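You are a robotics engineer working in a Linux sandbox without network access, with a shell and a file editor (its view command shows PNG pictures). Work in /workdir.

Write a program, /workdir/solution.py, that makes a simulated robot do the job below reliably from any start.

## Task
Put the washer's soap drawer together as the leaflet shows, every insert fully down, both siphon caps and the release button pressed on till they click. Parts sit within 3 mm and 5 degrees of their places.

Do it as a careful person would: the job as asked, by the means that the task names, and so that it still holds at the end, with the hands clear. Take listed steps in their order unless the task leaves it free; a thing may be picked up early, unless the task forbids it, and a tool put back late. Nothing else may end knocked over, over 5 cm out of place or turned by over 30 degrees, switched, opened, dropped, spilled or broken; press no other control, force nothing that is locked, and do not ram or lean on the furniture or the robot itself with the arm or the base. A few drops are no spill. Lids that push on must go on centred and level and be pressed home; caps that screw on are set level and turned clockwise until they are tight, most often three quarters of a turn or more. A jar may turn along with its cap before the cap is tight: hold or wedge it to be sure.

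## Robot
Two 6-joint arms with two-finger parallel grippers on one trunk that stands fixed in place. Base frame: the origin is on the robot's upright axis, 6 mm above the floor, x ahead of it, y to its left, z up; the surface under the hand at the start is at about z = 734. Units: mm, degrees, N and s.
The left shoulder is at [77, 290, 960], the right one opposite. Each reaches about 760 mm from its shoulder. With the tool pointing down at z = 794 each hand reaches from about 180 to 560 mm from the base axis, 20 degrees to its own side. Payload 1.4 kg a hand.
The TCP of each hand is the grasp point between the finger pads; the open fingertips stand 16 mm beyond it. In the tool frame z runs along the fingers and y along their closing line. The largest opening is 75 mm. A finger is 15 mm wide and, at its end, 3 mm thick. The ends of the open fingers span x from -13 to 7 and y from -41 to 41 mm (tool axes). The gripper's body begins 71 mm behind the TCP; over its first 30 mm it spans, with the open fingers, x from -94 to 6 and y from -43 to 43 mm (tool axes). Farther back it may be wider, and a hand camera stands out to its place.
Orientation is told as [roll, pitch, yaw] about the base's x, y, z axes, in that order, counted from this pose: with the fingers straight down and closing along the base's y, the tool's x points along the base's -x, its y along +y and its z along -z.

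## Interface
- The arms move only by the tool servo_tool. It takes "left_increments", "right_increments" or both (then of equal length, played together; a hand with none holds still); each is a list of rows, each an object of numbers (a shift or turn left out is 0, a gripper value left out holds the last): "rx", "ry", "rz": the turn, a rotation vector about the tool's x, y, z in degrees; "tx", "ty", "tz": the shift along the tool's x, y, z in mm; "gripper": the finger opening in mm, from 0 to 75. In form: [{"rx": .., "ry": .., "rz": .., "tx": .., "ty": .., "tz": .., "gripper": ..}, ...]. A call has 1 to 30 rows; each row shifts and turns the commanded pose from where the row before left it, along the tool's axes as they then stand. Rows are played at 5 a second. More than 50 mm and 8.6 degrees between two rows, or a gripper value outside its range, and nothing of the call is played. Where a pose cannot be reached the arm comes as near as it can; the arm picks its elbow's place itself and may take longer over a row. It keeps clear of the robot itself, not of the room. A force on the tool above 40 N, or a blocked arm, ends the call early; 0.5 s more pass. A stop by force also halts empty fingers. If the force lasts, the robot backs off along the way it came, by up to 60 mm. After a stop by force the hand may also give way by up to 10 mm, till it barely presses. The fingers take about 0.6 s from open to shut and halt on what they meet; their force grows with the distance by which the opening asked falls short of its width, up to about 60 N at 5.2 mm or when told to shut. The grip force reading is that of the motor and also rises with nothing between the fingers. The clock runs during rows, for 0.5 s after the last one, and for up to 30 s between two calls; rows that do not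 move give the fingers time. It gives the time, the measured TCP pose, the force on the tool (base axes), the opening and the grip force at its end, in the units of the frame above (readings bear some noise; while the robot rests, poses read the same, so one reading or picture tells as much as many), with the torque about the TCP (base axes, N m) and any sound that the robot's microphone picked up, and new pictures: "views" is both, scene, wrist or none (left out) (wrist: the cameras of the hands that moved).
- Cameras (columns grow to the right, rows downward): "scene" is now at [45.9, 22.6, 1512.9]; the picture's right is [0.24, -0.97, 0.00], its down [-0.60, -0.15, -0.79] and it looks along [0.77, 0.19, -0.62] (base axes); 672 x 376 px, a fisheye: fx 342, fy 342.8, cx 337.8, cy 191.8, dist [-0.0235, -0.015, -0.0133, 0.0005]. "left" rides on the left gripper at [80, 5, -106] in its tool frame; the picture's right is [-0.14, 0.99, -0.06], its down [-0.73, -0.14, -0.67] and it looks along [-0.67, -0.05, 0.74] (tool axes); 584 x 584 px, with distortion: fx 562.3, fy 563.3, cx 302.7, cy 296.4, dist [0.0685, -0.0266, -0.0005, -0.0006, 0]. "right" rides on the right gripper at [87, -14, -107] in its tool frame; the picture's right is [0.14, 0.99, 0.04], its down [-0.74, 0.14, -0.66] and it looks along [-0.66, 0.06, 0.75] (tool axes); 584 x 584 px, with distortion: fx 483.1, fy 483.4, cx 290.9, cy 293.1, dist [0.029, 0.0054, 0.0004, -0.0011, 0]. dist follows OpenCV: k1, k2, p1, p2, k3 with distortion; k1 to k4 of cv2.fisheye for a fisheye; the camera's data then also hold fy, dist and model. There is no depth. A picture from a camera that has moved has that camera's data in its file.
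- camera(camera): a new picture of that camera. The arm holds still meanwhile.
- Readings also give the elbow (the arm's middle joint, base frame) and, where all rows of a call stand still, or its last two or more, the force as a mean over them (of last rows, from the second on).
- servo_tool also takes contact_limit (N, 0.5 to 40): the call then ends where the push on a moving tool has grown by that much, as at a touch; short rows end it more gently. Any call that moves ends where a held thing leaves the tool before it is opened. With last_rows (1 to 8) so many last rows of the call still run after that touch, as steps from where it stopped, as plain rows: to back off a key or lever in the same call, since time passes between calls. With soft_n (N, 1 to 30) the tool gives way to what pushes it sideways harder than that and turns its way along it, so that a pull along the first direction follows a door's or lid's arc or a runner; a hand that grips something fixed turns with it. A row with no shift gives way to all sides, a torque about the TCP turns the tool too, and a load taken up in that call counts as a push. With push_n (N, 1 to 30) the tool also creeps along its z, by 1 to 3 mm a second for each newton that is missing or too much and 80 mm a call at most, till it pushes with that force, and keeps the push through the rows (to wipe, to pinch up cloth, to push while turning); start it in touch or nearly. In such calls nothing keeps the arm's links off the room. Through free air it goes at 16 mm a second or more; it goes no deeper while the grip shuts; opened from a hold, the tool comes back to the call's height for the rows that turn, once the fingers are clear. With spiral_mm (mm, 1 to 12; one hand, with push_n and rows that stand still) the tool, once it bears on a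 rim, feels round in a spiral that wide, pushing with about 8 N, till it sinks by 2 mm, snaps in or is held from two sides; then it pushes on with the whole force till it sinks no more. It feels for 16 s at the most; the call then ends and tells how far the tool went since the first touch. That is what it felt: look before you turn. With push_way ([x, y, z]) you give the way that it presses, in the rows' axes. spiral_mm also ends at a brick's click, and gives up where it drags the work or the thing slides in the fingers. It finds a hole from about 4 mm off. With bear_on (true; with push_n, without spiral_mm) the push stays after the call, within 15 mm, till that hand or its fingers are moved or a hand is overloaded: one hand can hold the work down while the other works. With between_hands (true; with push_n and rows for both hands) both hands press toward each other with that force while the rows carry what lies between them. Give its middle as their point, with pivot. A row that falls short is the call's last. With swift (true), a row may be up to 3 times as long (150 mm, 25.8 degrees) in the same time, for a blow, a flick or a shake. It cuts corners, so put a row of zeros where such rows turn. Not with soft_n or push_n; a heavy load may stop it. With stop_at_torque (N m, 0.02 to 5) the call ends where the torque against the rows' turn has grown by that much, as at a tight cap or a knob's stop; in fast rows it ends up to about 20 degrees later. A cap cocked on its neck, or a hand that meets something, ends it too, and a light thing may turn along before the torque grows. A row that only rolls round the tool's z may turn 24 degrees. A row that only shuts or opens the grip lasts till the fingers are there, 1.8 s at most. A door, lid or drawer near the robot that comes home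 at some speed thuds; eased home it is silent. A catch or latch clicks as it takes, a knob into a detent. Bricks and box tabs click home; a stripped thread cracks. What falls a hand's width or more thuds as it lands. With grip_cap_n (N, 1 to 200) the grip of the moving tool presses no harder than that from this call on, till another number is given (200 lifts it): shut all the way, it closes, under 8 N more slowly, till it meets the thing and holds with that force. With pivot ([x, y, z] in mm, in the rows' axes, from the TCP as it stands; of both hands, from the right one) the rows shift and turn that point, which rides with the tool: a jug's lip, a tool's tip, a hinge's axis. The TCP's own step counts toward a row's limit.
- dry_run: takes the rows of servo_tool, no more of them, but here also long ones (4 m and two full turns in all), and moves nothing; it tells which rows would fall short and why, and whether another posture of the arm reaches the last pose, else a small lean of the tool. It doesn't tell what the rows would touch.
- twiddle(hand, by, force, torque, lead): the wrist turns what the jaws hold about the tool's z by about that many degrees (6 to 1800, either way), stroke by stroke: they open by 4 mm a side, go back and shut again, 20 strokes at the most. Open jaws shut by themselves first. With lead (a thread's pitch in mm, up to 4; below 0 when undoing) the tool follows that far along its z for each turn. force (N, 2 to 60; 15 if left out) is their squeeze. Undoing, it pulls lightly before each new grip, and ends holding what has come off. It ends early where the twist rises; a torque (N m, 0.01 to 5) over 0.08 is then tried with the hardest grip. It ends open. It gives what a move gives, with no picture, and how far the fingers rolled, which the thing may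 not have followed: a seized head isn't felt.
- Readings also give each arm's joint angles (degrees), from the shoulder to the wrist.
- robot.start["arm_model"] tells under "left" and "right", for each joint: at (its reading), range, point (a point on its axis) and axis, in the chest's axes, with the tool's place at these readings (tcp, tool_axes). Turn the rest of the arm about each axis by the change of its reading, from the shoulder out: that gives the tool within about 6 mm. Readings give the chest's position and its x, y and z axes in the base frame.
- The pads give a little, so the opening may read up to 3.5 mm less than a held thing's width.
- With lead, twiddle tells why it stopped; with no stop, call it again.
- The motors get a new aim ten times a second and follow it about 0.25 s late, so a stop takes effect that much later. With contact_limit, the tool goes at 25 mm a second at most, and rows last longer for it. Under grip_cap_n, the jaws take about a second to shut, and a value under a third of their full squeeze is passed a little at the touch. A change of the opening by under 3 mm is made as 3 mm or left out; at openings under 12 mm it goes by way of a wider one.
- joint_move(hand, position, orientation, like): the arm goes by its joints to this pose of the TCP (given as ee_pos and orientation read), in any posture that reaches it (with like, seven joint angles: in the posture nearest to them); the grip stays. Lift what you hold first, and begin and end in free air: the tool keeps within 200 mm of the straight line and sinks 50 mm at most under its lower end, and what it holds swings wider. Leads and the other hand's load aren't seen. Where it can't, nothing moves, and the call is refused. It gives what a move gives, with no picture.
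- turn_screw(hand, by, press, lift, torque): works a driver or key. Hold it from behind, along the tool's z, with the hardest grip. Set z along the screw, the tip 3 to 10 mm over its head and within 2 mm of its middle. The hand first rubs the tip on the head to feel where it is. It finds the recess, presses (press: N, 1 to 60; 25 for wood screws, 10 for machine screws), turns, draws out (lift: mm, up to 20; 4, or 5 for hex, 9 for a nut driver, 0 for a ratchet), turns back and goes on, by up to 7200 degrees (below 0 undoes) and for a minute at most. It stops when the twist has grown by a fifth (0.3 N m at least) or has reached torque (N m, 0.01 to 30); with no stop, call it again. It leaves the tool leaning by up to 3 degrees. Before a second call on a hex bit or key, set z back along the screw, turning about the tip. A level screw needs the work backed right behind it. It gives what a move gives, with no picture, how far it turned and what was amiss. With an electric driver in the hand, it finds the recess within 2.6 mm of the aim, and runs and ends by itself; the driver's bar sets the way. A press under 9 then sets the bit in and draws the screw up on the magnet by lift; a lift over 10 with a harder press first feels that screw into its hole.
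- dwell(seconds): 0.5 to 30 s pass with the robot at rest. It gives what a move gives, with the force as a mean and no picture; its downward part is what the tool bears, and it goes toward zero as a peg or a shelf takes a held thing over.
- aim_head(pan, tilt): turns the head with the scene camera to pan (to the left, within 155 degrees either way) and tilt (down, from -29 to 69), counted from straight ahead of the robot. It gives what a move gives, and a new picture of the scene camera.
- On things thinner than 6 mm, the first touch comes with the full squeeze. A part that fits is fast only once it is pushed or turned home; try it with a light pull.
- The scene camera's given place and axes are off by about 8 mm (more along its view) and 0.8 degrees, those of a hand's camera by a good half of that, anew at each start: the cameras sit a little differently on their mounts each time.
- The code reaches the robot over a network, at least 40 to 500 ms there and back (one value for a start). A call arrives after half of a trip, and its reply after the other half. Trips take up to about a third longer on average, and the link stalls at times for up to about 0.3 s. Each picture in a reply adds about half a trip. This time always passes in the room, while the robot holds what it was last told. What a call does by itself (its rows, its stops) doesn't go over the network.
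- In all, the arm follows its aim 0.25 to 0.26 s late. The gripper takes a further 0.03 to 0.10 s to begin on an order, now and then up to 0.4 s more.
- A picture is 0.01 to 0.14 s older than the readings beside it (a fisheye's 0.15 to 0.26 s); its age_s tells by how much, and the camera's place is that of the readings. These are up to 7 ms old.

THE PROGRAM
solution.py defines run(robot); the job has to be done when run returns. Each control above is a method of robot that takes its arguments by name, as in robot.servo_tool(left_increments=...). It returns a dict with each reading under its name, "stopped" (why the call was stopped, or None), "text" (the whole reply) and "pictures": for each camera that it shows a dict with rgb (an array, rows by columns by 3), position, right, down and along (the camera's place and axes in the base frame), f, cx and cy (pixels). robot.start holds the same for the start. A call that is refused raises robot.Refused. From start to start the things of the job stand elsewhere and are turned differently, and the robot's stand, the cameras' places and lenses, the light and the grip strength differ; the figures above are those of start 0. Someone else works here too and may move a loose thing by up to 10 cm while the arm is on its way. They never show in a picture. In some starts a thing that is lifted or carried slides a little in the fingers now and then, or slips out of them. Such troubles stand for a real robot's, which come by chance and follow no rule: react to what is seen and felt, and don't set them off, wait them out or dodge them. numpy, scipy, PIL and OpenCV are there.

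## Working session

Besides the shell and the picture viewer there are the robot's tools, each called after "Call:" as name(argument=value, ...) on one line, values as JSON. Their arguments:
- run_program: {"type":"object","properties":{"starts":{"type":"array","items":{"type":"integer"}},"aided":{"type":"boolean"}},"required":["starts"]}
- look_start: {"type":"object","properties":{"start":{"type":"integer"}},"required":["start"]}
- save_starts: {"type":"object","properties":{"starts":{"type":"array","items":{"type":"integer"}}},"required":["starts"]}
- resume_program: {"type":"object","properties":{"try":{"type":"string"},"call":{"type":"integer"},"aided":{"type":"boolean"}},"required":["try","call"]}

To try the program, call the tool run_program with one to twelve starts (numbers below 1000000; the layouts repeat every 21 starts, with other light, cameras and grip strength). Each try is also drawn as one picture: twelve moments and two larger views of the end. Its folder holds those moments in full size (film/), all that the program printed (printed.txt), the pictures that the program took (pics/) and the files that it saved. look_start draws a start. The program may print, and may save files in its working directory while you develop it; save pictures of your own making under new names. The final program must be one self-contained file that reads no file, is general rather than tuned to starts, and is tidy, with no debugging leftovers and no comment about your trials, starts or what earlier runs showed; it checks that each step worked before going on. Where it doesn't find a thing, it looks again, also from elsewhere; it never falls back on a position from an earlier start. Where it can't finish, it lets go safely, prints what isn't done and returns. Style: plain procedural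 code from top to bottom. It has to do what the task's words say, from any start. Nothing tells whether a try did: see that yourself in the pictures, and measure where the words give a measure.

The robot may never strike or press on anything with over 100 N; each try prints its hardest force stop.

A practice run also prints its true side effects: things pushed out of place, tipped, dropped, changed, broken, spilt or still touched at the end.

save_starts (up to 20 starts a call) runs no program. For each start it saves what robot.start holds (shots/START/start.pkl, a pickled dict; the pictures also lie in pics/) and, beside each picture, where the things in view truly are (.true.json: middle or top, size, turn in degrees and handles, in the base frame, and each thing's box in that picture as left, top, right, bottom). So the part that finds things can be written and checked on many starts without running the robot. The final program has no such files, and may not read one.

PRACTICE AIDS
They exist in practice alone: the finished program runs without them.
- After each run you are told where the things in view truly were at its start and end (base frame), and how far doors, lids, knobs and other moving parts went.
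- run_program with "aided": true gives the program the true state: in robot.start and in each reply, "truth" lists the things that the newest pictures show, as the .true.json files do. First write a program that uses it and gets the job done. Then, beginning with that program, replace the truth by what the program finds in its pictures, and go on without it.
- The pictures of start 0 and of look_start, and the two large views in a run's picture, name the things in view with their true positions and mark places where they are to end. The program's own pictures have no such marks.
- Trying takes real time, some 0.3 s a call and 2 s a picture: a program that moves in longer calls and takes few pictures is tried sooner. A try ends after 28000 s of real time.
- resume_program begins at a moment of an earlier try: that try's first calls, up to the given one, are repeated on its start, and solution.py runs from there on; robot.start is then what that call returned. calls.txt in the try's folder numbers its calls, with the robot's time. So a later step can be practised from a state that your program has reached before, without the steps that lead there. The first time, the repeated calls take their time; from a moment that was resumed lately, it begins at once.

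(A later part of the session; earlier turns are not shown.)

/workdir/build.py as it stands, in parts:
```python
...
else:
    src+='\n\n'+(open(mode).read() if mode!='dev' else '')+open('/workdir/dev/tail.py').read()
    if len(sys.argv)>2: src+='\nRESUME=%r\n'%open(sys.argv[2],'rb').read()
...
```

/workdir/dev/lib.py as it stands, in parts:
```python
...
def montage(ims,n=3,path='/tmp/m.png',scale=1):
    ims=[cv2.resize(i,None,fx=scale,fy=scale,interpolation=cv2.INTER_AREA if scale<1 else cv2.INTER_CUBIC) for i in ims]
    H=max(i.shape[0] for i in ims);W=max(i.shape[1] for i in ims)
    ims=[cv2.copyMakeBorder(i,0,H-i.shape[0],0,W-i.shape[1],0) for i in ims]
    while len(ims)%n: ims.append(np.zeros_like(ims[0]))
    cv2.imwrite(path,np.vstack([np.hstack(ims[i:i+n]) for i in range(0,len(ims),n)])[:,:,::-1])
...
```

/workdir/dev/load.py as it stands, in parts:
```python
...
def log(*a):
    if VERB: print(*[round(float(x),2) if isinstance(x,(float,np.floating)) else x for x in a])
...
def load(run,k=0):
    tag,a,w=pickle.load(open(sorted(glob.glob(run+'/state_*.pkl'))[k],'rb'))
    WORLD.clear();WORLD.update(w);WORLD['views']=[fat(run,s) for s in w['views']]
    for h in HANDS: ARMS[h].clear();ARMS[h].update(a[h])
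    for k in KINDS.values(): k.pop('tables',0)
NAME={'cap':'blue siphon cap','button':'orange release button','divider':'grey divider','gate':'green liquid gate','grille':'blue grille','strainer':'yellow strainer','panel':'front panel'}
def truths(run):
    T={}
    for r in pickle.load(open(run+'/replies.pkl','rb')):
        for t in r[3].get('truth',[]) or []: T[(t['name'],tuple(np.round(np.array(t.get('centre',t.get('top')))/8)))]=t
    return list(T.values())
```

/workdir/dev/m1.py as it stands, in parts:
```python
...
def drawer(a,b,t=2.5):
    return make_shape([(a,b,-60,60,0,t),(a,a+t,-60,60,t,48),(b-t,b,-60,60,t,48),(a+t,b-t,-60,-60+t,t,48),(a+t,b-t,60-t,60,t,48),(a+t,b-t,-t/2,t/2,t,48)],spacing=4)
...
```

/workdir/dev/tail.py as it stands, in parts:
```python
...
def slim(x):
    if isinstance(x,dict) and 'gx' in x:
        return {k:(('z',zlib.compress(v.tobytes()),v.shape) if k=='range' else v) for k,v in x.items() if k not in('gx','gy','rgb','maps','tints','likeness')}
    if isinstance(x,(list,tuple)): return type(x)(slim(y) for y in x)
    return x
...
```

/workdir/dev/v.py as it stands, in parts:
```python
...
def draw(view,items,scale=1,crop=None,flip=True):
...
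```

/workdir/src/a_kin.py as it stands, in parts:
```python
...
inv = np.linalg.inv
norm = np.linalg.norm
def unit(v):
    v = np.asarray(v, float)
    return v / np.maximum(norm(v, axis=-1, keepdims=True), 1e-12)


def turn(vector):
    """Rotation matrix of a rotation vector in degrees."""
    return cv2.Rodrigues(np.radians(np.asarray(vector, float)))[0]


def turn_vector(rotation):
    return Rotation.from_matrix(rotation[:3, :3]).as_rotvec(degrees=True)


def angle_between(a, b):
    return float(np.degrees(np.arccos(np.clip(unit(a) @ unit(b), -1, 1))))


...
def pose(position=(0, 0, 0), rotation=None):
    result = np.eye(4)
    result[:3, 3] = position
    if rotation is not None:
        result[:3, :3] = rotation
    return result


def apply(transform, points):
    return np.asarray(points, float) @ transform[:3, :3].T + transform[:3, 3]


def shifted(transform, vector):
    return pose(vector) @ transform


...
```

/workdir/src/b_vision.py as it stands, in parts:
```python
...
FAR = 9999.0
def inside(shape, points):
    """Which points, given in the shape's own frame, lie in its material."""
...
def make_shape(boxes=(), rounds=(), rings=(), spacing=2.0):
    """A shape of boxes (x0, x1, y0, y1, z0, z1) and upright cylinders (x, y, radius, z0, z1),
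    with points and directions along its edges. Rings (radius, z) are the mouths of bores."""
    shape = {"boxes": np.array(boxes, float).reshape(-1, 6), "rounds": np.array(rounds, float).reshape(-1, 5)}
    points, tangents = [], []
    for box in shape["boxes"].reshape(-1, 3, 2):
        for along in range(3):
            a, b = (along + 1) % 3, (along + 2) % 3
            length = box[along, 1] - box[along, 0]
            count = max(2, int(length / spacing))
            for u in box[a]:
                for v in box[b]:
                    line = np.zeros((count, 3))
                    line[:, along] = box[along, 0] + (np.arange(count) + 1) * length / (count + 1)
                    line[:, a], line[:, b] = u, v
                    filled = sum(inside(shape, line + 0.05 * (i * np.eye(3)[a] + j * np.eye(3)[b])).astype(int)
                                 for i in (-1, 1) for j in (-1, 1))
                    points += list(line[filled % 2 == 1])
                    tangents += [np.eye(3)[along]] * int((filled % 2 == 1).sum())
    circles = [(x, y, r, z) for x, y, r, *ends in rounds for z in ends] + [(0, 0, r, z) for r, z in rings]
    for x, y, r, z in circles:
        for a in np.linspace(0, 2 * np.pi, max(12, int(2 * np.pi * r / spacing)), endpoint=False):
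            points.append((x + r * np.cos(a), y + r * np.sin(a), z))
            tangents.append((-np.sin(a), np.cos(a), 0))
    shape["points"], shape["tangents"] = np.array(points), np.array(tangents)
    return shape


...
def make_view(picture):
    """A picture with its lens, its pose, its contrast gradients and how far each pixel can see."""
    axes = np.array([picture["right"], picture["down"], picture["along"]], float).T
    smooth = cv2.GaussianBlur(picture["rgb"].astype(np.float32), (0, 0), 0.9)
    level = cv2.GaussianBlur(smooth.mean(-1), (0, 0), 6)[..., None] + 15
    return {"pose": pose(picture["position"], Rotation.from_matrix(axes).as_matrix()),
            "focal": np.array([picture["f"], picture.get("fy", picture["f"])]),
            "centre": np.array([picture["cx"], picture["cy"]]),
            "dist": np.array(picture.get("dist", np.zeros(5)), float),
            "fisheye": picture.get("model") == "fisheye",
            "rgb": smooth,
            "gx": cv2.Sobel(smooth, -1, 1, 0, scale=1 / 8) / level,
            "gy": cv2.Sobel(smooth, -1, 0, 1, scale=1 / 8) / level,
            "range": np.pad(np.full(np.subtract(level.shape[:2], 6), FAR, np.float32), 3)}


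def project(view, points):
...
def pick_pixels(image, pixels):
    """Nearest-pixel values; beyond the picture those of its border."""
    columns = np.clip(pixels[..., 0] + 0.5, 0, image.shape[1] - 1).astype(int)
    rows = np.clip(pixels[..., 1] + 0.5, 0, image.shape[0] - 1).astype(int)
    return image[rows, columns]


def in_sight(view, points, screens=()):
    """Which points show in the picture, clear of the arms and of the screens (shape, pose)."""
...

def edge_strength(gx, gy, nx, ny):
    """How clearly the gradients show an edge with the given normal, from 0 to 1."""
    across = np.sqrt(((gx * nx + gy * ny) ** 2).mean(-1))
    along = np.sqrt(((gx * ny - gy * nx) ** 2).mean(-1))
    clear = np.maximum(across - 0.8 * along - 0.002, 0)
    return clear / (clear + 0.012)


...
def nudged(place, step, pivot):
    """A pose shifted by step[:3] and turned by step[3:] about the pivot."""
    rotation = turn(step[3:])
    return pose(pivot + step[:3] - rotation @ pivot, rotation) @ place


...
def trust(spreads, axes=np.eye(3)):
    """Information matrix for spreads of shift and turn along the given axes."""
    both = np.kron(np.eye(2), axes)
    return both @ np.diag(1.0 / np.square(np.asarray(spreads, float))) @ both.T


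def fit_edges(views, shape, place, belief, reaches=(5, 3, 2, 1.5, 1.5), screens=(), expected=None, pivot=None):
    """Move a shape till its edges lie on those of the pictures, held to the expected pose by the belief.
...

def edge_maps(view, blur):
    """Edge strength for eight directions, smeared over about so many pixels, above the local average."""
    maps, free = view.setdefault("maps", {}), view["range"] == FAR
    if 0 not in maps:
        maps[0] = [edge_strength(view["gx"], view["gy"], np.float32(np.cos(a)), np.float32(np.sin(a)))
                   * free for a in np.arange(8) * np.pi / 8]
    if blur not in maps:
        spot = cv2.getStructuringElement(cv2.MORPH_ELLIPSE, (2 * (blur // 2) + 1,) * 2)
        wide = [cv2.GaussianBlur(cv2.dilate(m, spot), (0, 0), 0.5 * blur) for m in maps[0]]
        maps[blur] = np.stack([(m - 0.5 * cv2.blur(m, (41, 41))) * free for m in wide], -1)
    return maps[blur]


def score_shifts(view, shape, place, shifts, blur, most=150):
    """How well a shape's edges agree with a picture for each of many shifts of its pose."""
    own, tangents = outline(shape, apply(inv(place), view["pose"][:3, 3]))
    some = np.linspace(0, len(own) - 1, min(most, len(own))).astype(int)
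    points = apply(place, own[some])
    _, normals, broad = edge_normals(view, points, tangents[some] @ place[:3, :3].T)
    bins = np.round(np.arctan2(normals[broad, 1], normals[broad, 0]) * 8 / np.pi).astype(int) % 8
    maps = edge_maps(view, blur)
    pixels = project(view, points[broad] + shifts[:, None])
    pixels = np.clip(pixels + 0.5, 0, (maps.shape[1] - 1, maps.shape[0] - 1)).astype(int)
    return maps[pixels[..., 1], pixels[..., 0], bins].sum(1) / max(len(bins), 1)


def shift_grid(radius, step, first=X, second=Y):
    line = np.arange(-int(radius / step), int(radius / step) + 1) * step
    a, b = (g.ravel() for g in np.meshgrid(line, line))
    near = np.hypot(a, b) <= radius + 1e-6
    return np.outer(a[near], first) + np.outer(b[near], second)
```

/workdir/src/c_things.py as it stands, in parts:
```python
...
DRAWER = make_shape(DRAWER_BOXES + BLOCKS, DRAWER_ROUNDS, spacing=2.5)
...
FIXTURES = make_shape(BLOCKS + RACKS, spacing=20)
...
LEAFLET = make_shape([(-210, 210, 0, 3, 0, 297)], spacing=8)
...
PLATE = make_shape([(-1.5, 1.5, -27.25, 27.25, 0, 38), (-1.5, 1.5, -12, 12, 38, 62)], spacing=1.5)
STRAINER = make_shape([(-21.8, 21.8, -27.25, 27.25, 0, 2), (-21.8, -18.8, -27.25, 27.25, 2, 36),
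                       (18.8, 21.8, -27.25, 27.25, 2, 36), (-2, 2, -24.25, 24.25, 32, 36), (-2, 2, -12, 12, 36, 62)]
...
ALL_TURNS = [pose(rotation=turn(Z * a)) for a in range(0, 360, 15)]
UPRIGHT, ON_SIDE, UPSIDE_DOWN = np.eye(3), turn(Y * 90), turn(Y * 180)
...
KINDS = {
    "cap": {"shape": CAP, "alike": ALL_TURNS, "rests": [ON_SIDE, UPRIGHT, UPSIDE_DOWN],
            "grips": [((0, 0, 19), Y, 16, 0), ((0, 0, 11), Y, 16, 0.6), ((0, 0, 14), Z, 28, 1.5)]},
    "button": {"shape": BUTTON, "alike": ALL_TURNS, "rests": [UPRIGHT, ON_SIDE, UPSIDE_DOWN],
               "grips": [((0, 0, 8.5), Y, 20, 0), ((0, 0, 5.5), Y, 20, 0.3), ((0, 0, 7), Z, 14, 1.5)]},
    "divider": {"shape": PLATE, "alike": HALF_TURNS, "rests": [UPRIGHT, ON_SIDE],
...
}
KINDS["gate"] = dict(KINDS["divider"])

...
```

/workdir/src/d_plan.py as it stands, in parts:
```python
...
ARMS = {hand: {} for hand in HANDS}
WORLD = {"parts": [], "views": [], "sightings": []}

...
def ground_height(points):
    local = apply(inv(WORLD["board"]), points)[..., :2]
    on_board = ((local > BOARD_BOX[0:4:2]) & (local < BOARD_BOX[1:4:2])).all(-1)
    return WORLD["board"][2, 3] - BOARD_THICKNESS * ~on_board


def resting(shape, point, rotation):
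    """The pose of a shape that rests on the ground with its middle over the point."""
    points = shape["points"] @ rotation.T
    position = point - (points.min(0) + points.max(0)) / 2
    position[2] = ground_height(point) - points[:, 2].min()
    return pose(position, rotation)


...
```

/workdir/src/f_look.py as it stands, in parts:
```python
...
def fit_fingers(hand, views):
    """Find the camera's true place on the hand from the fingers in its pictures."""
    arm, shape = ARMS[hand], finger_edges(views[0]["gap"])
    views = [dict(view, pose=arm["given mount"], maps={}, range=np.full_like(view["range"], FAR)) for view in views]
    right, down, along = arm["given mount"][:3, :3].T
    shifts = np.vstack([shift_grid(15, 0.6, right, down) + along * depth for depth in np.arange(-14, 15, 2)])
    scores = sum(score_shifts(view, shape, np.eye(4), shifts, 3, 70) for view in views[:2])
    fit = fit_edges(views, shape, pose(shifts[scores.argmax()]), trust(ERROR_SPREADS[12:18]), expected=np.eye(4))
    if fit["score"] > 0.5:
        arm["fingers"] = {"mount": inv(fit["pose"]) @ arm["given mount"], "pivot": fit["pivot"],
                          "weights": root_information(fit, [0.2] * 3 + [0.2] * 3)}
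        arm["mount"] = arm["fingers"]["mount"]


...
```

View /tmp/m.png

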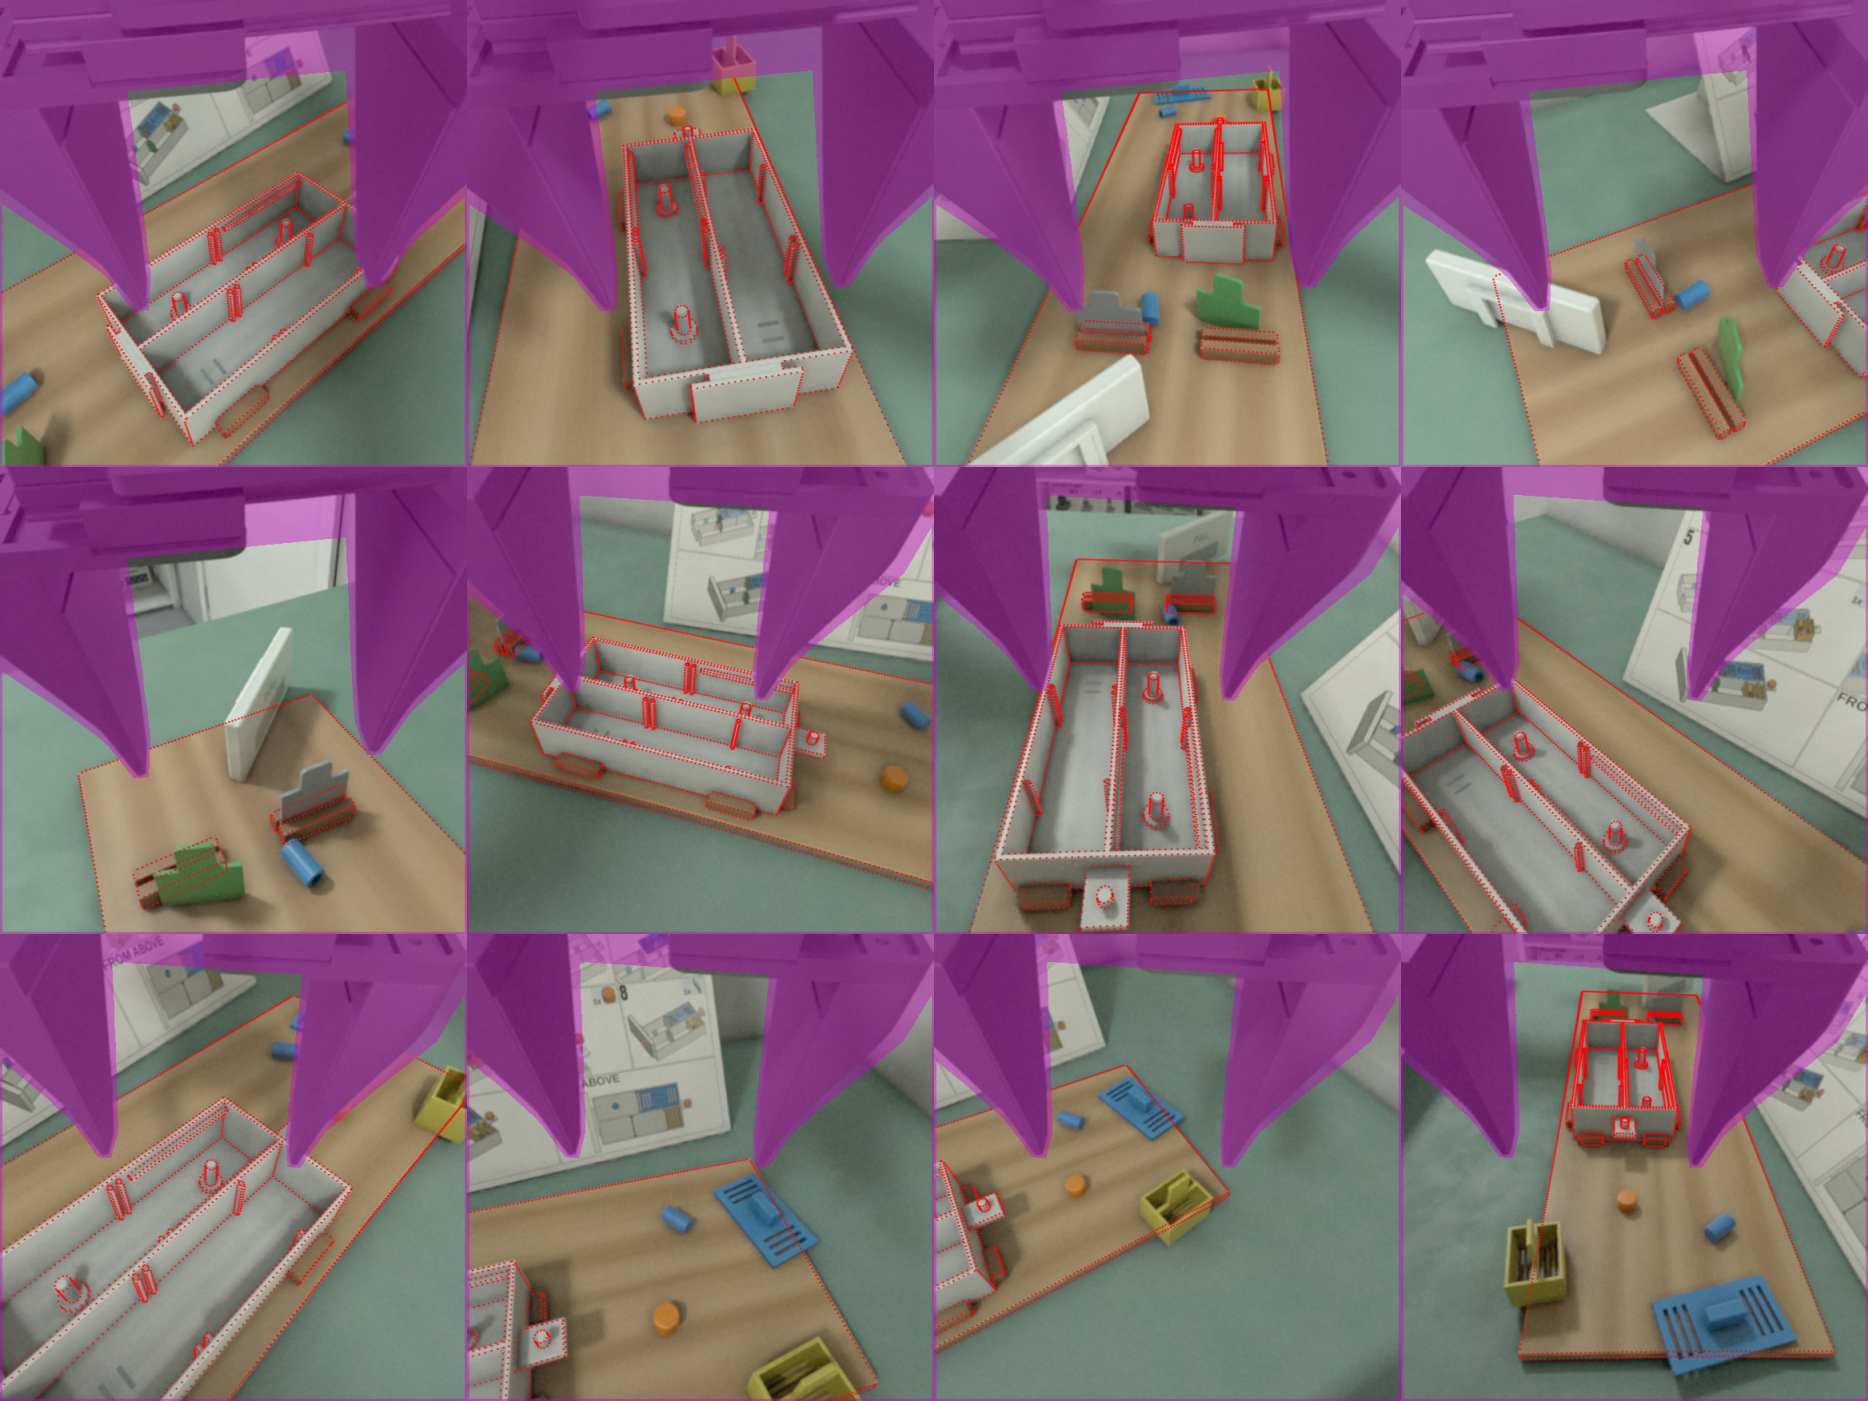

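```bash
cd /workdir && cat >> dev/load.py <<'E'
def true_parts(run):
    T=truths(run);d=[t for t in T if t['name']=='soap drawer'][0]
    D=pose(d['centre'],turn(Z*d['yaw']))@pose((-11.5,0,-24));M=WORLD['board']@inv(D);out=[]
    for k in NAME:
        for t in T:
            if t['name']==NAME[k]: out.append((k,apply(M,t['centre']),t))
    return out
E
cat > /tmp/a.py <<'E'
exec(open('/workdir/dev/load.py').read())
np.set_printoptions(precision=2)
img=np.zeros((900,900,3),np.uint8);C={'cap':(0,80,255),'button':(255,128,0),'divider':(128,128,128),'gate':(0,255,0),'grille':(0,255,255),'strainer':(255,255,0),'panel':(255,255,255),'table':(255,0,255),'board':(255,0,0)}
L={k:[] for k in C}
for run in sorted(glob.glob('runs/01[01]*')):
    if not glob.glob(run+'/state*') or not truths(run): continue
    load(run);P=true_parts(run)+[('table',apply(WORLD['board'],(x,-130,-12)),0) for x in(-250,0,200)]+[('board',apply(WORLD['board'],(x,110,0)),0) for x in(-150,0,130)]
    for cam in ('scene','left','right'):
        V=[v for v in WORLD['views'] if v['camera']==cam]
        g=apply(WORLD['board'],[(x,y,40) for x in range(-90,91,10) for y in range(-45,46,10)])
        w=np.median(np.vstack([pick_pixels(v['rgb'],project(v,g[in_sight(v,g)])) for v in V]),0)
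        print(run[-3:],cam,w,end='')
        for k,c,t in P:
            if k=='grille': c=c
            for v in V:
                if in_sight(v,c[None],[(DRAWER,WORLD['board'])])[0] and norm(c-v['pose'][:3,3])<(1000 if cam=='scene' else 500):
                    r=np.log((pick_pixels(v['rgb'],project(v,c))+3)/(w+3));a,b=r[0]-r[1],r[2]-r[1]
                    cv2.circle(img,(int(500+a*330),int(300-b*330)),3,C[k],1 if cam=='scene' else -1);L[k].append((a,b,r[1]))
    print()
for i in np.arange(-1.5,1.6,.5): img[np.clip(int(300-i*330),0,899),::4]=99;img[::4,np.clip(int(500+i*330),0,899)]=99
montage([img],1)
for k in L: print(k,*np.percentile(L[k],[10,50,90],axis=0))
E
python /tmp/a.py
```

```text
105 scene [86.98 84.87 87.02]105 left [69.83 73.58 66.22]105 right [87.99 91.47 83.49]
107 scene [85.1  87.61 85.3 ]107 left [67.9  68.97 70.94]107 right [ 93.29  98.25 100.22]
108 scene [72.29 72.67 70.38]108 left [67.92 63.79 60.37]108 right [83.24 84.94 75.69]
115 scene [82.23 96.97 99.73]115 left [77.09 75.85 79.86]115 right [81.92 79.   83.85]
120 scene [74.78 72.74 68.32]120 left [64.11 63.82 63.28]120 right [100.53  99.6   88.13]
122 scene [87.76 88.   90.48]122 left [86.91 93.61 93.41]122 right [107.8  115.94 117.42]
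124 scene [72.3  73.47 71.53]124 left [77.05 77.04 72.6 ]124 right [89.65 89.81 86.39]
cap [-0.78  0.32 -0.56] [-0.51  0.45 -0.2 ] [-0.28  0.52  0.15]
button [ 0.51 -1.24 -0.54] [ 0.65 -0.9  -0.27] [ 0.81 -0.65 -0.05]
divider [ 0.01 -0.12 -0.93] [ 0.05 -0.05 -0.52] [0.09 0.02 0.14]
gate [-0.66 -0.8  -0.76] [-0.51 -0.65 -0.37] [-0.13 -0.46  0.08]
grille [-1.04  0.35 -0.84] [-0.81  0.45 -0.32] [-0.65  0.52 -0.15]
strainer [ 0.15 -1.66 -0.84] [ 0.25 -1.36 -0.43] [ 0.41 -1.08 -0.12]
panel [-0.01 -0.1  -0.56] [ 0.02 -0.03  0.15] [0.06 0.03 0.81]
table [-0.29 -0.26 -0.63] [-0.22 -0.12 -0.24] [-0.18 -0.07  0.16]
board [ 0.17 -0.45 -0.32] [ 0.24 -0.35 -0.11] [ 0.31 -0.28  0.14]
```

View /tmp/m.png

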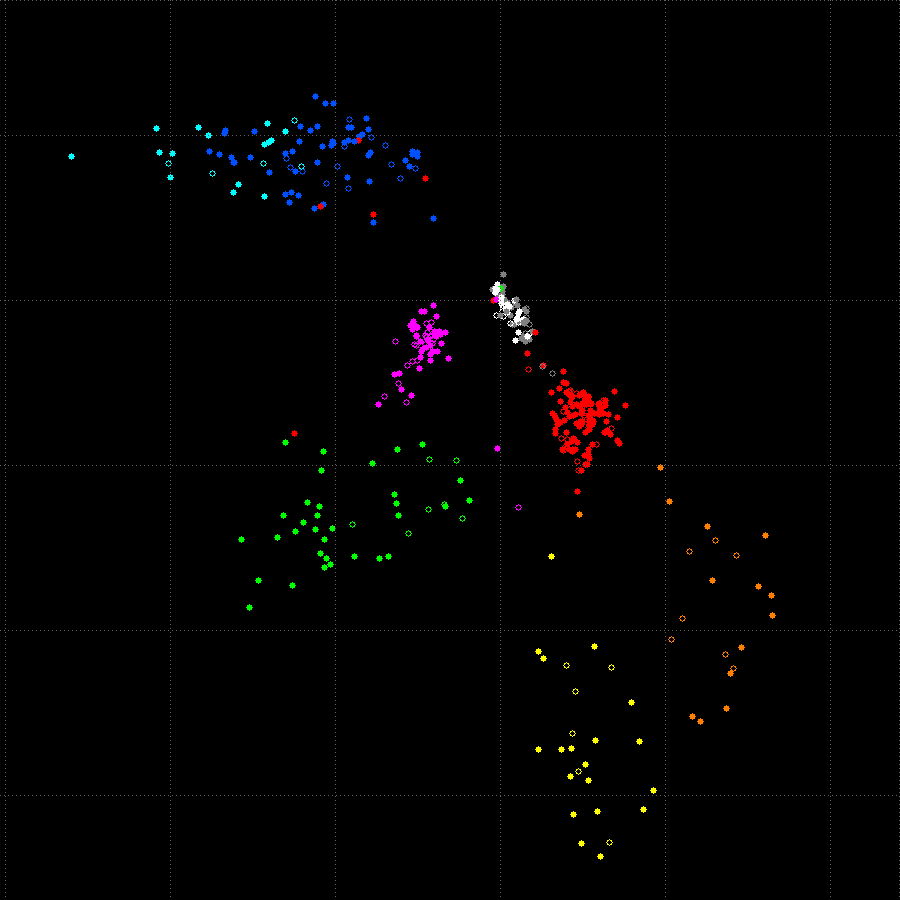

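```bash
cd /workdir && cp -r src /tmp/src_bak1 && python - <<'E'
import re
p='src/b_vision.py';s=open(p).read()
s=s.replace('''"rgb": smooth,''','''"rgb": (smooth + 0.5).astype(np.uint8),''')
a=s.index('def edge_maps');b=s.index('def score_shifts')
s=s[:a]+'''def edge_maps(view, blur):
    """Edge strength for eight directions, smeared over about so many pixels, above the local average."""
    if view.get("blur") != blur:
        gx, gy, free = view["gx"], view["gy"], view["range"] == FAR
        xx, xy, yy = (cv2.transform(product, np.full((1, 3), 1 / 3)) for product in (gx * gx, gx * gy, gy * gy))
        across = [np.sqrt(np.abs(c * c * xx + 2 * c * s * xy + s * s * yy))
                  for c, s in (turn(Z * 22.5 * i)[:2, 0].tolist() for i in range(8))]
        spot, maps = cv2.getStructuringElement(cv2.MORPH_ELLIPSE, (2 * (blur // 2) + 1,) * 2), []
        for i in range(8):
            wide = cv2.GaussianBlur(cv2.dilate(clearness(across[i], across[i - 4]) * free, spot), (0, 0), 0.5 * blur)
            maps.append((120 * (wide - 0.5 * cv2.blur(wide, (41, 41))) * free).astype(np.int8))
        view.update(blur=blur, maps=np.stack(maps, -1))
    return view["maps"]


'''+s[b:]
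s=s.replace('''bins].sum(1) / max(len(bins), 1)''','''bins].sum(1) / (120 * max(len(bins), 1))''')
s=s.replace('''def edge_strength(gx, gy, nx, ny):
    """How clearly the gradients show an edge with the given normal, from 0 to 1."""
    across = np.sqrt(((gx * nx + gy * ny) ** 2).mean(-1))
    along = np.sqrt(((gx * ny - gy * nx) ** 2).mean(-1))
    clear = np.maximum(across - 0.8 * along - 0.002, 0)
    return clear / (clear + 0.012)
''','''def clearness(across, along):
    """How clearly the gradients across and along a line show it as an edge, from 0 to 1."""
    clear = np.maximum(across - 0.8 * along - 0.002, 0)
    return clear / (clear + 0.012)


def edge_strength(gx, gy, nx, ny):
    return clearness(np.sqrt(((gx * nx + gy * ny) ** 2).mean(-1)), np.sqrt(((gx * ny - gy * nx) ** 2).mean(-1)))
''')
s=s.replace('''    shape["points"], shape["tangents"] = np.array(points), np.array(tangents)
    return shape
''','''    low, high = np.min(points, 0), np.max(points, 0)
    cloud = np.random.default_rng(0).uniform(low, high, (400, 3))
    return dict(shape, points=np.array(points), tangents=np.array(tangents), middle=(low + high) / 2, size=high - low,
                filling=cloud[inside(shape, cloud)][:60])
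''')
open(p,'w').write(s)
p='src/f_look.py';s=open(p).read()
s=s.replace('maps={}, ','blur=None, ')
open(p,'w').write(s)
p='src/c_things.py';s=open(p).read()
for k,c in (('CAP','blue'),('BUTTON','orange'),('PLATE','grey'),('GRILLE','blue'),('STRAINER','yellow'),('PANEL','grey')):
    s=s.replace('{"shape": %s, '%k,'{"shape": %s, "colour": "%s", '%(k,c))
s=s.replace('dict(KINDS["divider"])','dict(KINDS["divider"], colour="green")')
open(p,'w').write(s)
p='dev/tail.py';s=open(p).read()
s=s.replace("'maps','tints','likeness'","'maps','blur','colours'")
open(p,'w').write(s)
E
cat > src/g_find.py <<'E'
# ---------------------------------------------------------------------------
# Finding the parts: roughly by their colours, exactly by their edges
# ---------------------------------------------------------------------------
# Middle and spread of log(red / green) and log(blue / green), with the drawer counted as grey.
COLOURS = {"blue": (-0.6, 0.43, 0.28, 0.14), "orange": (0.68, -0.95, 0.13, 0.27), "yellow": (0.22, -1.3, 0.13, 0.3),
           "green": (-0.48, -0.68, 0.2, 0.15), "grey": (0.03, -0.04, 0.07, 0.08),
           "table": (-0.22, -0.14, 0.07, 0.09), "wood": (0.28, -0.39, 0.1, 0.12)}


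def tints(rgb):
    levels = np.log(rgb + np.float32(3))
    return levels[..., ::2] - levels[..., 1:2]


def learn_casts(views):
    """Each camera's colour cast, from the white drawer."""
    points = apply(WORLD["drawer"], shift_grid(45, 8) * (2, 1, 0) + 40 * Z)
    for camera in {view["camera"] for view in views}:
        pixels = [pick_pixels(view["rgb"], project(view, points[in_sight(view, points)]))
                  for view in views if view["camera"] == camera]
        WORLD["casts"][camera] = np.median(tints(np.vstack(pixels)), 0)


def has_colour(view, colour):
    if "colours" not in view:
        a, b = np.moveaxis(tints(view["rgb"]) - WORLD["casts"][view["camera"]], -1, 0)
        view["colours"] = np.argmin([((a - a0) / sa) ** 2 + ((b - b0) / sb) ** 2 + 2 * float(np.log(sa * sb))
                                     for a0, b0, sa, sb in COLOURS.values()], 0).astype(np.uint8)
    return view["colours"] == list(COLOURS).index(colour)


def others_than(part):
    return [other for other in WORLD["parts"] if other is not part and other["pose"] is not None]


def screens_for(part):
    return ([(DRAWER, WORLD["drawer"]), (FIXTURES, WORLD["board"])]
            + [(KINDS[other["kind"]]["shape"], other["pose"]) for other in others_than(part)])


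def covered(view, shape, place):
    """The pixels that a shape covers, with a margin."""
    mask, points = np.zeros(view["range"].shape, np.uint8), apply(place, shape["points"])
    points = points[apply(inv(view["pose"]), points)[:, 2] > 20]
    if len(points):
        cv2.fillConvexPoly(mask, cv2.convexHull(project(view, points).astype(np.int32)), 1)
    return cv2.dilate(mask, np.ones((3, 3), np.uint8), iterations=1 if view["fisheye"] else 4) > 0


def votes(view, part):
    """For each pixel 1 if it may show the part, -1 if it does not, and 0 if something known is in the way."""
    colour = KINDS[part["kind"]]["colour"]
    matching = has_colour(view, colour)
    unknown = (view["range"] < FAR) | covered(view, LEAFLET, WORLD["leaflet"])
    known = [(DRAWER, WORLD["drawer"], "grey")] + [(KINDS[other["kind"]]["shape"], other["pose"], KINDS[other["kind"]]["colour"])
                                                   for other in others_than(part)]
    for shape, place, own_colour in known:
        unknown |= covered(view, shape, place) & (~matching | (own_colour == colour))
    return cv2.GaussianBlur(np.where(unknown, 0, np.where(matching, 1, -1)).astype(np.float32), (0, 0), 1)


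def likely_spots(part, views, ballots, count=3):
    """Points above the ground that have the part's colour in all views, the best first."""
    shape = KINDS[part["kind"]]["shape"]
    grid = np.stack(np.meshgrid(np.arange(170, 800, 5.0), np.arange(-600, 600, 5.0), [0.0], indexing="ij"), -1)[:, :, 0]
    grid[..., 2] = ground_height(grid)
    layers = [sum(pick_pixels(ballot, project(view, grid + height * Z)) for view, ballot in zip(views, ballots))
              for height in np.arange(5, shape["size"][2], 15)]
    merit, spots = ndimage.gaussian_filter(np.square(np.maximum(layers, 0)).sum(0), norm(shape["size"]) / 25), []
    for _ in range(count):
        if merit.max() > 0.01:
            spots.append(grid.reshape(-1, 3)[merit.argmax()])
            merit[norm(grid - spots[-1], axis=-1) < 0.4 * norm(shape["size"]) + 10] = 0
    return spots


def best_shift(shape, place, shifts, views, ballots):
    """The best agreement of edges and colour over these shifts of a pose, and the pose that has it."""
    filling = apply(place, shape["filling"][:30]) + shifts[:, None]
    scores = sum(score_shifts(view, shape, place, shifts, 4, 70) + 0.4 * pick_pixels(ballot, project(view, filling)).mean(1)
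                 for view, ballot in zip(views, ballots))
    return scores.max(), shifted(place, shifts[scores.argmax()])


def colour_share(part, place, views, screens):
    """How much of a part at this pose has the part's colour, where it is in sight."""
    kind, hits = KINDS[part["kind"]], []
    points = apply(place, kind["shape"]["filling"])
    for view in views:
        hits += list(pick_pixels(has_colour(view, kind["colour"]), project(view, points[in_sight(view, points, screens)])))
    return np.sum(hits) / (len(hits) + 2)


def fit_part(part, views, place, belief, reaches=(5, 3, 2, 1.5)):
    """An edge fit of a part, with a merit that also counts its colour."""
    screens = screens_for(part)
    fit = fit_edges(views, KINDS[part["kind"]]["shape"], place, belief, reaches, screens)
    fit["merit"] = fit["score"] * min(colour_share(part, fit["pose"], views, screens) / 0.85, 1)
    return fit


def leaning_guess(shape, place, views, ballots):
    """Tip a pose about, step by step, while that improves it."""
    shifts = np.vstack([shift_grid(5, 2.5) + height * Z for height in (-5, -2.5, 0, 2.5, 5)])
    score = -np.inf
    for angle in (10, 10, 10, 5, 5, 2.5):
        for axis in (X, -X, Y, -Y, Z, -Z):
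            guess = best_shift(shape, nudged(place, np.r_[0, 0, 0, angle * axis], apply(place, shape["middle"])),
                               shifts, views, ballots)
            score, place = max((score, place), guess, key=lambda choice: choice[0])
    return place


def pose_near(part, spot, views, ballots):
    """The best fit of a part that lies about this spot in any way."""
    kind = KINDS[part["kind"]]
    shape, size = kind["shape"], norm(kind["shape"]["size"])
    shifts, guesses = shift_grid(8 + size / 6, 1.5 + size / 60), []
    for rest in kind["rests"]:
        span = 360 // len(kind["alike"]) if abs(rest[2, 2]) > 0.9 else 360
        for yaw in np.arange(0, span, 15 if size < 50 else 7.5 if rest is UPRIGHT else 12):
            guesses.append(best_shift(shape, resting(shape, spot, turn(Z * yaw) @ rest), shifts, views, ballots))
    guesses.sort(key=lambda guess: -guess[0])
    distinct = []
    for _, guess in guesses:
        if all(norm(turn_vector(guess @ inv(other))) > 25 for other in distinct):
            distinct.append(guess)
    fits = [fit_part(part, views, guess, trust([5, 5, 2, 0.3, 0.3, 8])) for guess in distinct[:3]]
    best = max(fits, key=lambda fit: fit["merit"])
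    if best["merit"] < 0.55:
        for guess in distinct[:2]:
            fit = fit_part(part, views, leaning_guess(shape, guess, views, ballots), trust([4] * 6))
            best = fit if fit["merit"] > best["merit"] + 0.06 else best
    return best


def right_way_round(part, place, views):
    """A round part's pose with its underside at the end that shows a dark bore."""
    if KINDS[part["kind"]]["alike"] is not ALL_TURNS:
        return place, np.inf
    shape, evidence = KINDS[part["kind"]]["shape"], 0.0
    flipped = place @ pose(2 * shape["middle"], UPSIDE_DOWN)
    ring = np.array([way[:3, 0] for way in ALL_TURNS])
    for sign, end in ((1, place), (-1, flipped)):
        bore, rim = apply(end, shift_grid(3, 1)), apply(end, ring * 6.5)
        for view in views:
            sight = end[:3, 3] - view["pose"][:3, 3]
            facing = unit(sight) @ end[:3, 2]
            if facing * 9 * view["focal"][0] / norm(sight) > 5 and in_sight(view, bore, screens_for(part)).all():
                nudge = fit_part(part, [view], end, trust([2, 2, 2, 0.1, 0.1, 0.1]), (3, 2))["pose"] @ inv(end)
                dark, light = (np.median(pick_pixels(view["rgb"], project(view, apply(nudge, points))).mean(-1))
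                               for points in (bore, rim))
                log("   end", sign, facing, dark / (light + 1))
                evidence += sign * facing * np.clip((0.82 - dark / (light + 1)) / 0.15, -1, 2)
    return place if evidence >= 0 else flipped, abs(evidence)


def locate(part, views):
    """Search these views for a part. Gives the best fit, or None."""
    ballots, best = [votes(view, part) for view in views], None
    for spot in likely_spots(part, views, ballots):
        near = spot + shift_grid(20, 10) + 15 * Z
        sharpness = [in_sight(view, near, screens_for(part)).mean() ** 2 * view["focal"][0] / norm(view["pose"][:3, 3] - spot)
                     for view in views]
        some = [index for index in np.argsort(sharpness)[::-1][:3] if sharpness[index] > 0.05]
        if some:
            fit = pose_near(part, spot, [views[index] for index in some], [ballots[index] for index in some])
            log("   spot", part["kind"], spot, some, fit["merit"], fit["score"])
            best = fit if best is None or fit["merit"] > best["merit"] else best
            if best["merit"] > 0.4:
                break
    if best is None or best["merit"] < 0.2:
        return None
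    best["pose"], best["sureness"] = right_way_round(part, best["pose"], views)
    return best


E
sed -i 's/WORLD = {"parts": \[\], "views": \[\], "sightings": \[\]}/WORLD = {"parts": [], "views": [], "sightings": [], "casts": {}}/' src/d_plan.py
cat > dev/f1.py <<'E'
exec(open('/workdir/dev/load.py').read())
VERB=int(os.environ.get('V',0));ims=[]
for run in sys.argv[1:]:
    if not glob.glob(run+'/state*'): continue
    load(run);WORLD['casts']={};WORLD['parts']=[];V=WORLD['views'];learn_casts(V);TP=true_parts(run) if truths(run) else [];print(run)
    for v in V: v.pop('blur',0)
    for k in ('grille','strainer','gate','panel','divider','cap','cap','button'):
        t=time.time();p={'kind':k,'pose':None};WORLD['parts'].append(p);f=locate(p,V)
        if f is None: print('  ',k,'NONE');continue
        p['pose']=P=f['pose'];S=KINDS[k]['shape'];c=apply(P,S['middle']);o='   %-8s m%.2f s%.2f u%.1f tilt%3.0f %.1fs'%(k,f['merit'],f['score'],f['sureness'],angle_between(P[:3,2],Z),time.time()-t)
        T=[x for x in TP if x[0]==k]
        if T:
            _,tc,tt=min(T,key=lambda x:norm(x[1]-c));o+=' d%s tilt %d yaw %.0f'%(c-tc,tt['tilt'],(np.degrees(np.arctan2(*P[1::-1,2 if 80<tt['tilt']<100 else 0]))-tt['yaw']+180)%360-180)
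        print(o)
        v=max(V,key=lambda v:in_sight(v,apply(P,S['points'])).mean()**2*v['focal'][0]/norm(v['pose'][:3,3]-c));ims.append(draw(v,[(S,P)],2 if k in('cap','button') else 1,220))
montage(ims,8)
E
V=1 python dev/f1.py runs/011_start105
```

```text
runs/011_start105
   spot grille [ 540.  -330.   745.7] [np.int64(12), np.int64(10), np.int64(11)] 0.6 0.6
   grille   m0.60 s0.60 uinf tilt  0 0.8s d[ 1.6 -1.2  0.4] tilt 0 yaw -1
   spot strainer [ 390.  -295.   745.7] [np.int64(12), np.int64(11), np.int64(9)] 0.61 0.61
   strainer m0.61 s0.61 uinf tilt  0 0.8s d[ 1.  -0.5 -2.7] tilt 0 yaw 0
   spot gate [425.  190.  745.7] [np.int64(5), np.int64(4), np.int64(3)] 0.69 0.69
   gate     m0.69 s0.69 uinf tilt  0 0.6s d[-0.8 -0.2  0.2] tilt 0 yaw 179
   spot panel [505.  305.  745.7] [np.int64(4), np.int64(5), np.int64(3)] 0.58 0.58
   panel    m0.58 s0.58 uinf tilt  1 1.6s d[-0.4  0.4 -0.1] tilt 0 yaw -1
   spot divider [490.  570.  733.7] [np.int64(5), np.int64(7), np.int64(0)] 0.5 0.5
   divider  m0.50 s0.50 uinf tilt 85 0.8s d[-42.3 358.7 -43.4] tilt 0 yaw -1
   spot cap [490.  185.  745.7] [np.int64(5), np.int64(4), np.int64(3)] 0.71 0.71
   end 1 0.8 0.29
   end 1 0.66 0.32
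   cap      m0.71 s0.71 u2.9 tilt 90 0.3s d[-0.2 -0.4 -0.2] tilt 90 yaw -20
   spot cap [ 550.  -245.   745.7] [np.int64(10), np.int64(12), np.int64(11)] 0.59 0.59
   end -1 0.53 0.85
   cap      m0.59 s0.59 u0.1 tilt 90 0.3s d[ 2.   0.2 -1.5] tilt 90 yaw 22
   spot button [ 460.  -220.   745.7] [np.int64(10), np.int64(12), np.int64(11)] 0.58 0.58
   end -1 0.52 0.99
   end -1 0.73 0.99
   end -1 0.92 0.99
   end -1 0.82 0.99
   end -1 0.77 0.99
   button   m0.58 s0.58 u3.8 tilt  0 0.3s d[ 0.6 -1.7 -0.1] tilt 0 yaw 124
```

```bash
cd /workdir && python - <<'E'
p='src/g_find.py';s=open(p).read()
s=s.replace('''def votes(view, part):''','''def beyond_table(view):
    """The pixels that show the room round the table."""
    top = cv2.erode((has_colour(view, "table") | has_colour(view, "wood")).astype(np.uint8), np.ones((5, 5), np.uint8))
    patches = [patch for patch in cv2.findContours(top, cv2.RETR_EXTERNAL, cv2.CHAIN_APPROX_SIMPLE)[0]
               if cv2.contourArea(patch) > 0.01 * top.size]
    return cv2.fillConvexPoly(top * 0, cv2.convexHull(np.vstack(patches)), 1) == 0 if patches else top < 0


def votes(view, part):''')
s=s.replace('''| covered(view, LEAFLET, WORLD["leaflet"])
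''','''| covered(view, LEAFLET, WORLD["leaflet"]) | beyond_table(view)
''')
s=s.replace("spot, some, fit","spot, np.array(some), fit")
open(p,'w').write(s)
E
python dev/f1.py runs/01[01]*
```

```text
runs/010_start1
   grille   m0.73 s0.73 uinf tilt  1 0.9s
   strainer m0.69 s0.69 uinf tilt 13 1.3s
   gate     m0.60 s0.60 uinf tilt  0 0.7s
   panel    m0.58 s0.58 uinf tilt  1 1.3s
   divider  m0.59 s0.59 uinf tilt  1 0.9s
   cap      m0.54 s0.54 u1.6 tilt 90 0.6s
   cap      m0.74 s0.74 u0.7 tilt 90 0.3s
   button   m0.23 s0.78 u2.9 tilt  0 1.5s
runs/010_start4
   grille   m0.66 s0.66 uinf tilt  0 0.8s
   strainer m0.63 s0.63 uinf tilt  0 0.9s
   gate     m0.70 s0.70 uinf tilt  0 0.7s
   panel    m0.60 s0.60 uinf tilt  0 1.3s
   divider  m0.53 s0.53 uinf tilt  0 0.9s
   cap      m0.66 s0.66 u4.8 tilt180 0.4s
   cap      m0.66 s0.66 u3.4 tilt 90 0.3s
   button   m0.60 s0.60 u0.0 tilt 90 0.3s
runs/011_start105
   grille   m0.60 s0.60 uinf tilt  0 0.8s d[ 1.6 -1.2  0.4] tilt 0 yaw -1
   strainer m0.61 s0.61 uinf tilt  0 1.0s d[ 1.  -0.5 -2.7] tilt 0 yaw 0
   gate     m0.69 s0.69 uinf tilt  0 0.7s d[-0.8 -0.2  0.2] tilt 0 yaw 179
   panel    m0.58 s0.58 uinf tilt  1 1.7s d[-0.4  0.4 -0.1] tilt 0 yaw -1
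   divider  m0.55 s0.55 uinf tilt  0 0.8s d[-1.4 -0.6  0.6] tilt 0 yaw 179
   cap      m0.71 s0.71 u2.9 tilt 90 0.3s d[-0.2 -0.4 -0.2] tilt 90 yaw -20
   cap      m0.59 s0.59 u0.1 tilt 90 0.3s d[ 2.   0.2 -1.5] tilt 90 yaw 22
   button   m0.58 s0.58 u3.8 tilt  0 0.4s d[ 0.6 -1.7 -0.1] tilt 0 yaw 124
runs/011_start107
   grille   m0.72 s0.72 uinf tilt  0 0.8s d[-3.3 -2.5  1. ] tilt 0 yaw 0
   strainer m0.64 s0.64 uinf tilt  0 0.9s d[-3.4 -0.7 -1.1] tilt 0 yaw 0
   gate     m0.75 s0.75 uinf tilt  0 0.6s d[1.2 0.  0. ] tilt 0 yaw 0
   panel    m0.53 s0.53 uinf tilt  1 1.7s d[ 2.6 -1.8 -1.2] tilt 0 yaw 0
   divider  m0.59 s0.59 uinf tilt  0 0.6s d[ 2.1 -1.5  0.3] tilt 0 yaw 1
   cap      m0.67 s0.67 u0.8 tilt 90 0.4s d[ 0.7 -0.2 -0.6] tilt 90 yaw 3
   cap      m0.76 s0.76 u0.6 tilt 90 0.3s d[ 2.4 -1.9  0.7] tilt 90 yaw -2
   button   m0.68 s0.72 u1.7 tilt  0 0.3s d[-3.1  0.4 -0.5] tilt 0 yaw 114
runs/011_start108
   grille   m0.61 s0.61 uinf tilt  0 0.8s d[-1.3 -1.2  1.1] tilt 0 yaw -180
   strainer m0.53 s0.53 uinf tilt  0 1.2s d[-2.9  0.1  0.4] tilt 0 yaw -179
   gate     m0.71 s0.71 uinf tilt  0 0.6s d[ 2.1 -0.2  0.2] tilt 0 yaw 1
   panel    m0.60 s0.60 uinf tilt  0 1.2s d[ 3.9 -0.5  1.5] tilt 0 yaw 1
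   divider  m0.58 s0.58 uinf tilt  0 0.8s d[1.6 1.3 2.4] tilt 0 yaw 1
   cap      m0.63 s0.63 u0.5 tilt 90 0.3s d[-0.3 -1.2  0.2] tilt 90 yaw 13
   cap      m0.56 s0.56 u0.7 tilt 90 0.4s d[ 0.8 -1.2 -0.4] tilt 90 yaw -0
   button   m0.58 s0.63 u2.2 tilt  0 0.3s d[-1.3  1.7  0.2] tilt 0 yaw -164
runs/011_start115
   grille   m0.63 s0.63 uinf tilt  0 0.7s d[ 2.4 -1.   0.6] tilt 0 yaw -179
   strainer m0.64 s0.64 uinf tilt 13 1.2s d[ 0.   0.8 -0.6] tilt 13 yaw 0
   gate     m0.55 s0.55 uinf tilt  0 0.6s d[-0.3  1.3  1.6] tilt 0 yaw -179
   panel    m0.62 s0.62 uinf tilt  0 1.3s d[-2.2  0.1 -1.1] tilt 0 yaw 1
   divider  m0.56 s0.56 uinf tilt  0 0.5s d[-1.   0.6  0.1] tilt 0 yaw -179
   cap      m0.52 s0.52 u1.1 tilt 90 0.5s d[ 1.2 -0.8  0.1] tilt 89 yaw -93
   cap      m0.66 s0.66 u1.7 tilt 90 0.3s d[-0.5  0.3 -0.2] tilt 89 yaw -92
   button   m0.60 s0.79 u0.0 tilt  0 0.2s d[ 1.  -0.8 -0.2] tilt 180 yaw -76
runs/011_start120
   grille   m0.65 s0.65 uinf tilt 13 1.2s d[-3.2  0.8  3.1] tilt 12 yaw -179
   strainer m0.62 s0.62 uinf tilt  0 0.9s d[-0.2 -1.  -2.4] tilt 0 yaw 1
   gate     m0.73 s0.73 uinf tilt  0 0.6s d[-0.3 -1.2 -0.4] tilt 0 yaw 2
   panel    m0.66 s0.66 uinf tilt  0 1.2s d[0.3 0.4 0.3] tilt 0 yaw 2
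   divider  m0.61 s0.61 uinf tilt  0 0.6s d[ 0.4 -0.5  0. ] tilt 0 yaw 1
   cap      m0.56 s0.56 u0.1 tilt 90 0.3s d[0.4 0.2 1.3] tilt 89 yaw 91
   cap      m0.61 s0.61 u3.9 tilt 90 0.4s d[ 2.3  2.7 -2. ] tilt 89 yaw 94
   button   m0.35 s0.54 u0.8 tilt  0 1.5s d[-0.7 -0.2  0.1] tilt 0 yaw 36
runs/011_start122
   grille   m0.68 s0.68 uinf tilt  0 0.8s d[-0.6 -0.9  0.2] tilt 0 yaw 0
   strainer m0.61 s0.61 uinf tilt  0 0.9s d[-0.2  0.1 -1.4] tilt 0 yaw -179
   gate     m0.71 s0.71 uinf tilt  0 0.7s d[ 1.9 -0.6 -0.8] tilt 0 yaw 1
   panel    m0.61 s0.61 uinf tilt  1 1.4s d[ 1.  -0.5 -1.8] tilt 0 yaw 1
   divider  m0.61 s0.61 uinf tilt  0 0.6s d[ 0.6  0.3 -0.7] tilt 0 yaw 1
   cap      m0.60 s0.60 u0.6 tilt 90 0.4s d[ 1.  -0.7 -0.6] tilt 90 yaw -4
   cap      m0.56 s0.56 u0.0 tilt 90 0.4s d[ 1.  -1.  -0.6] tilt 90 yaw -4
   button   m0.56 s0.62 u1.6 tilt  0 0.3s d[ 0.2 -1.9 -2.6] tilt 0 yaw -19
runs/011_start124
   grille   m0.70 s0.70 uinf tilt  0 0.8s d[ 0.2 -0.6  0.1] tilt 0 yaw 1
   strainer m0.67 s0.67 uinf tilt  0 0.9s d[ 0.1  0.1 -2.4] tilt 0 yaw -179
   gate     m0.58 s0.61 uinf tilt  0 0.6s d[ 0.2 -0.3 -0.4] tilt 0 yaw 0
   panel    m0.62 s0.62 uinf tilt  0 1.3s d[-0.5 -0.2 -1.4] tilt 0 yaw 1
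   divider  m0.52 s0.52 uinf tilt  0 0.9s d[ 0.7  0.6 -0.2] tilt 0 yaw -0
   cap      m0.72 s0.72 u1.9 tilt 90 0.3s d[-0.7 -0.6  0.3] tilt 89 yaw -92
   cap      m0.70 s0.70 u0.7 tilt 90 0.4s d[ 0.5 -0.5  0.2] tilt 89 yaw 94
   button   m0.70 s0.70 u0.8 tilt  0 0.3s d[ 0.5 -1.5 -1.4] tilt 0 yaw 43
```

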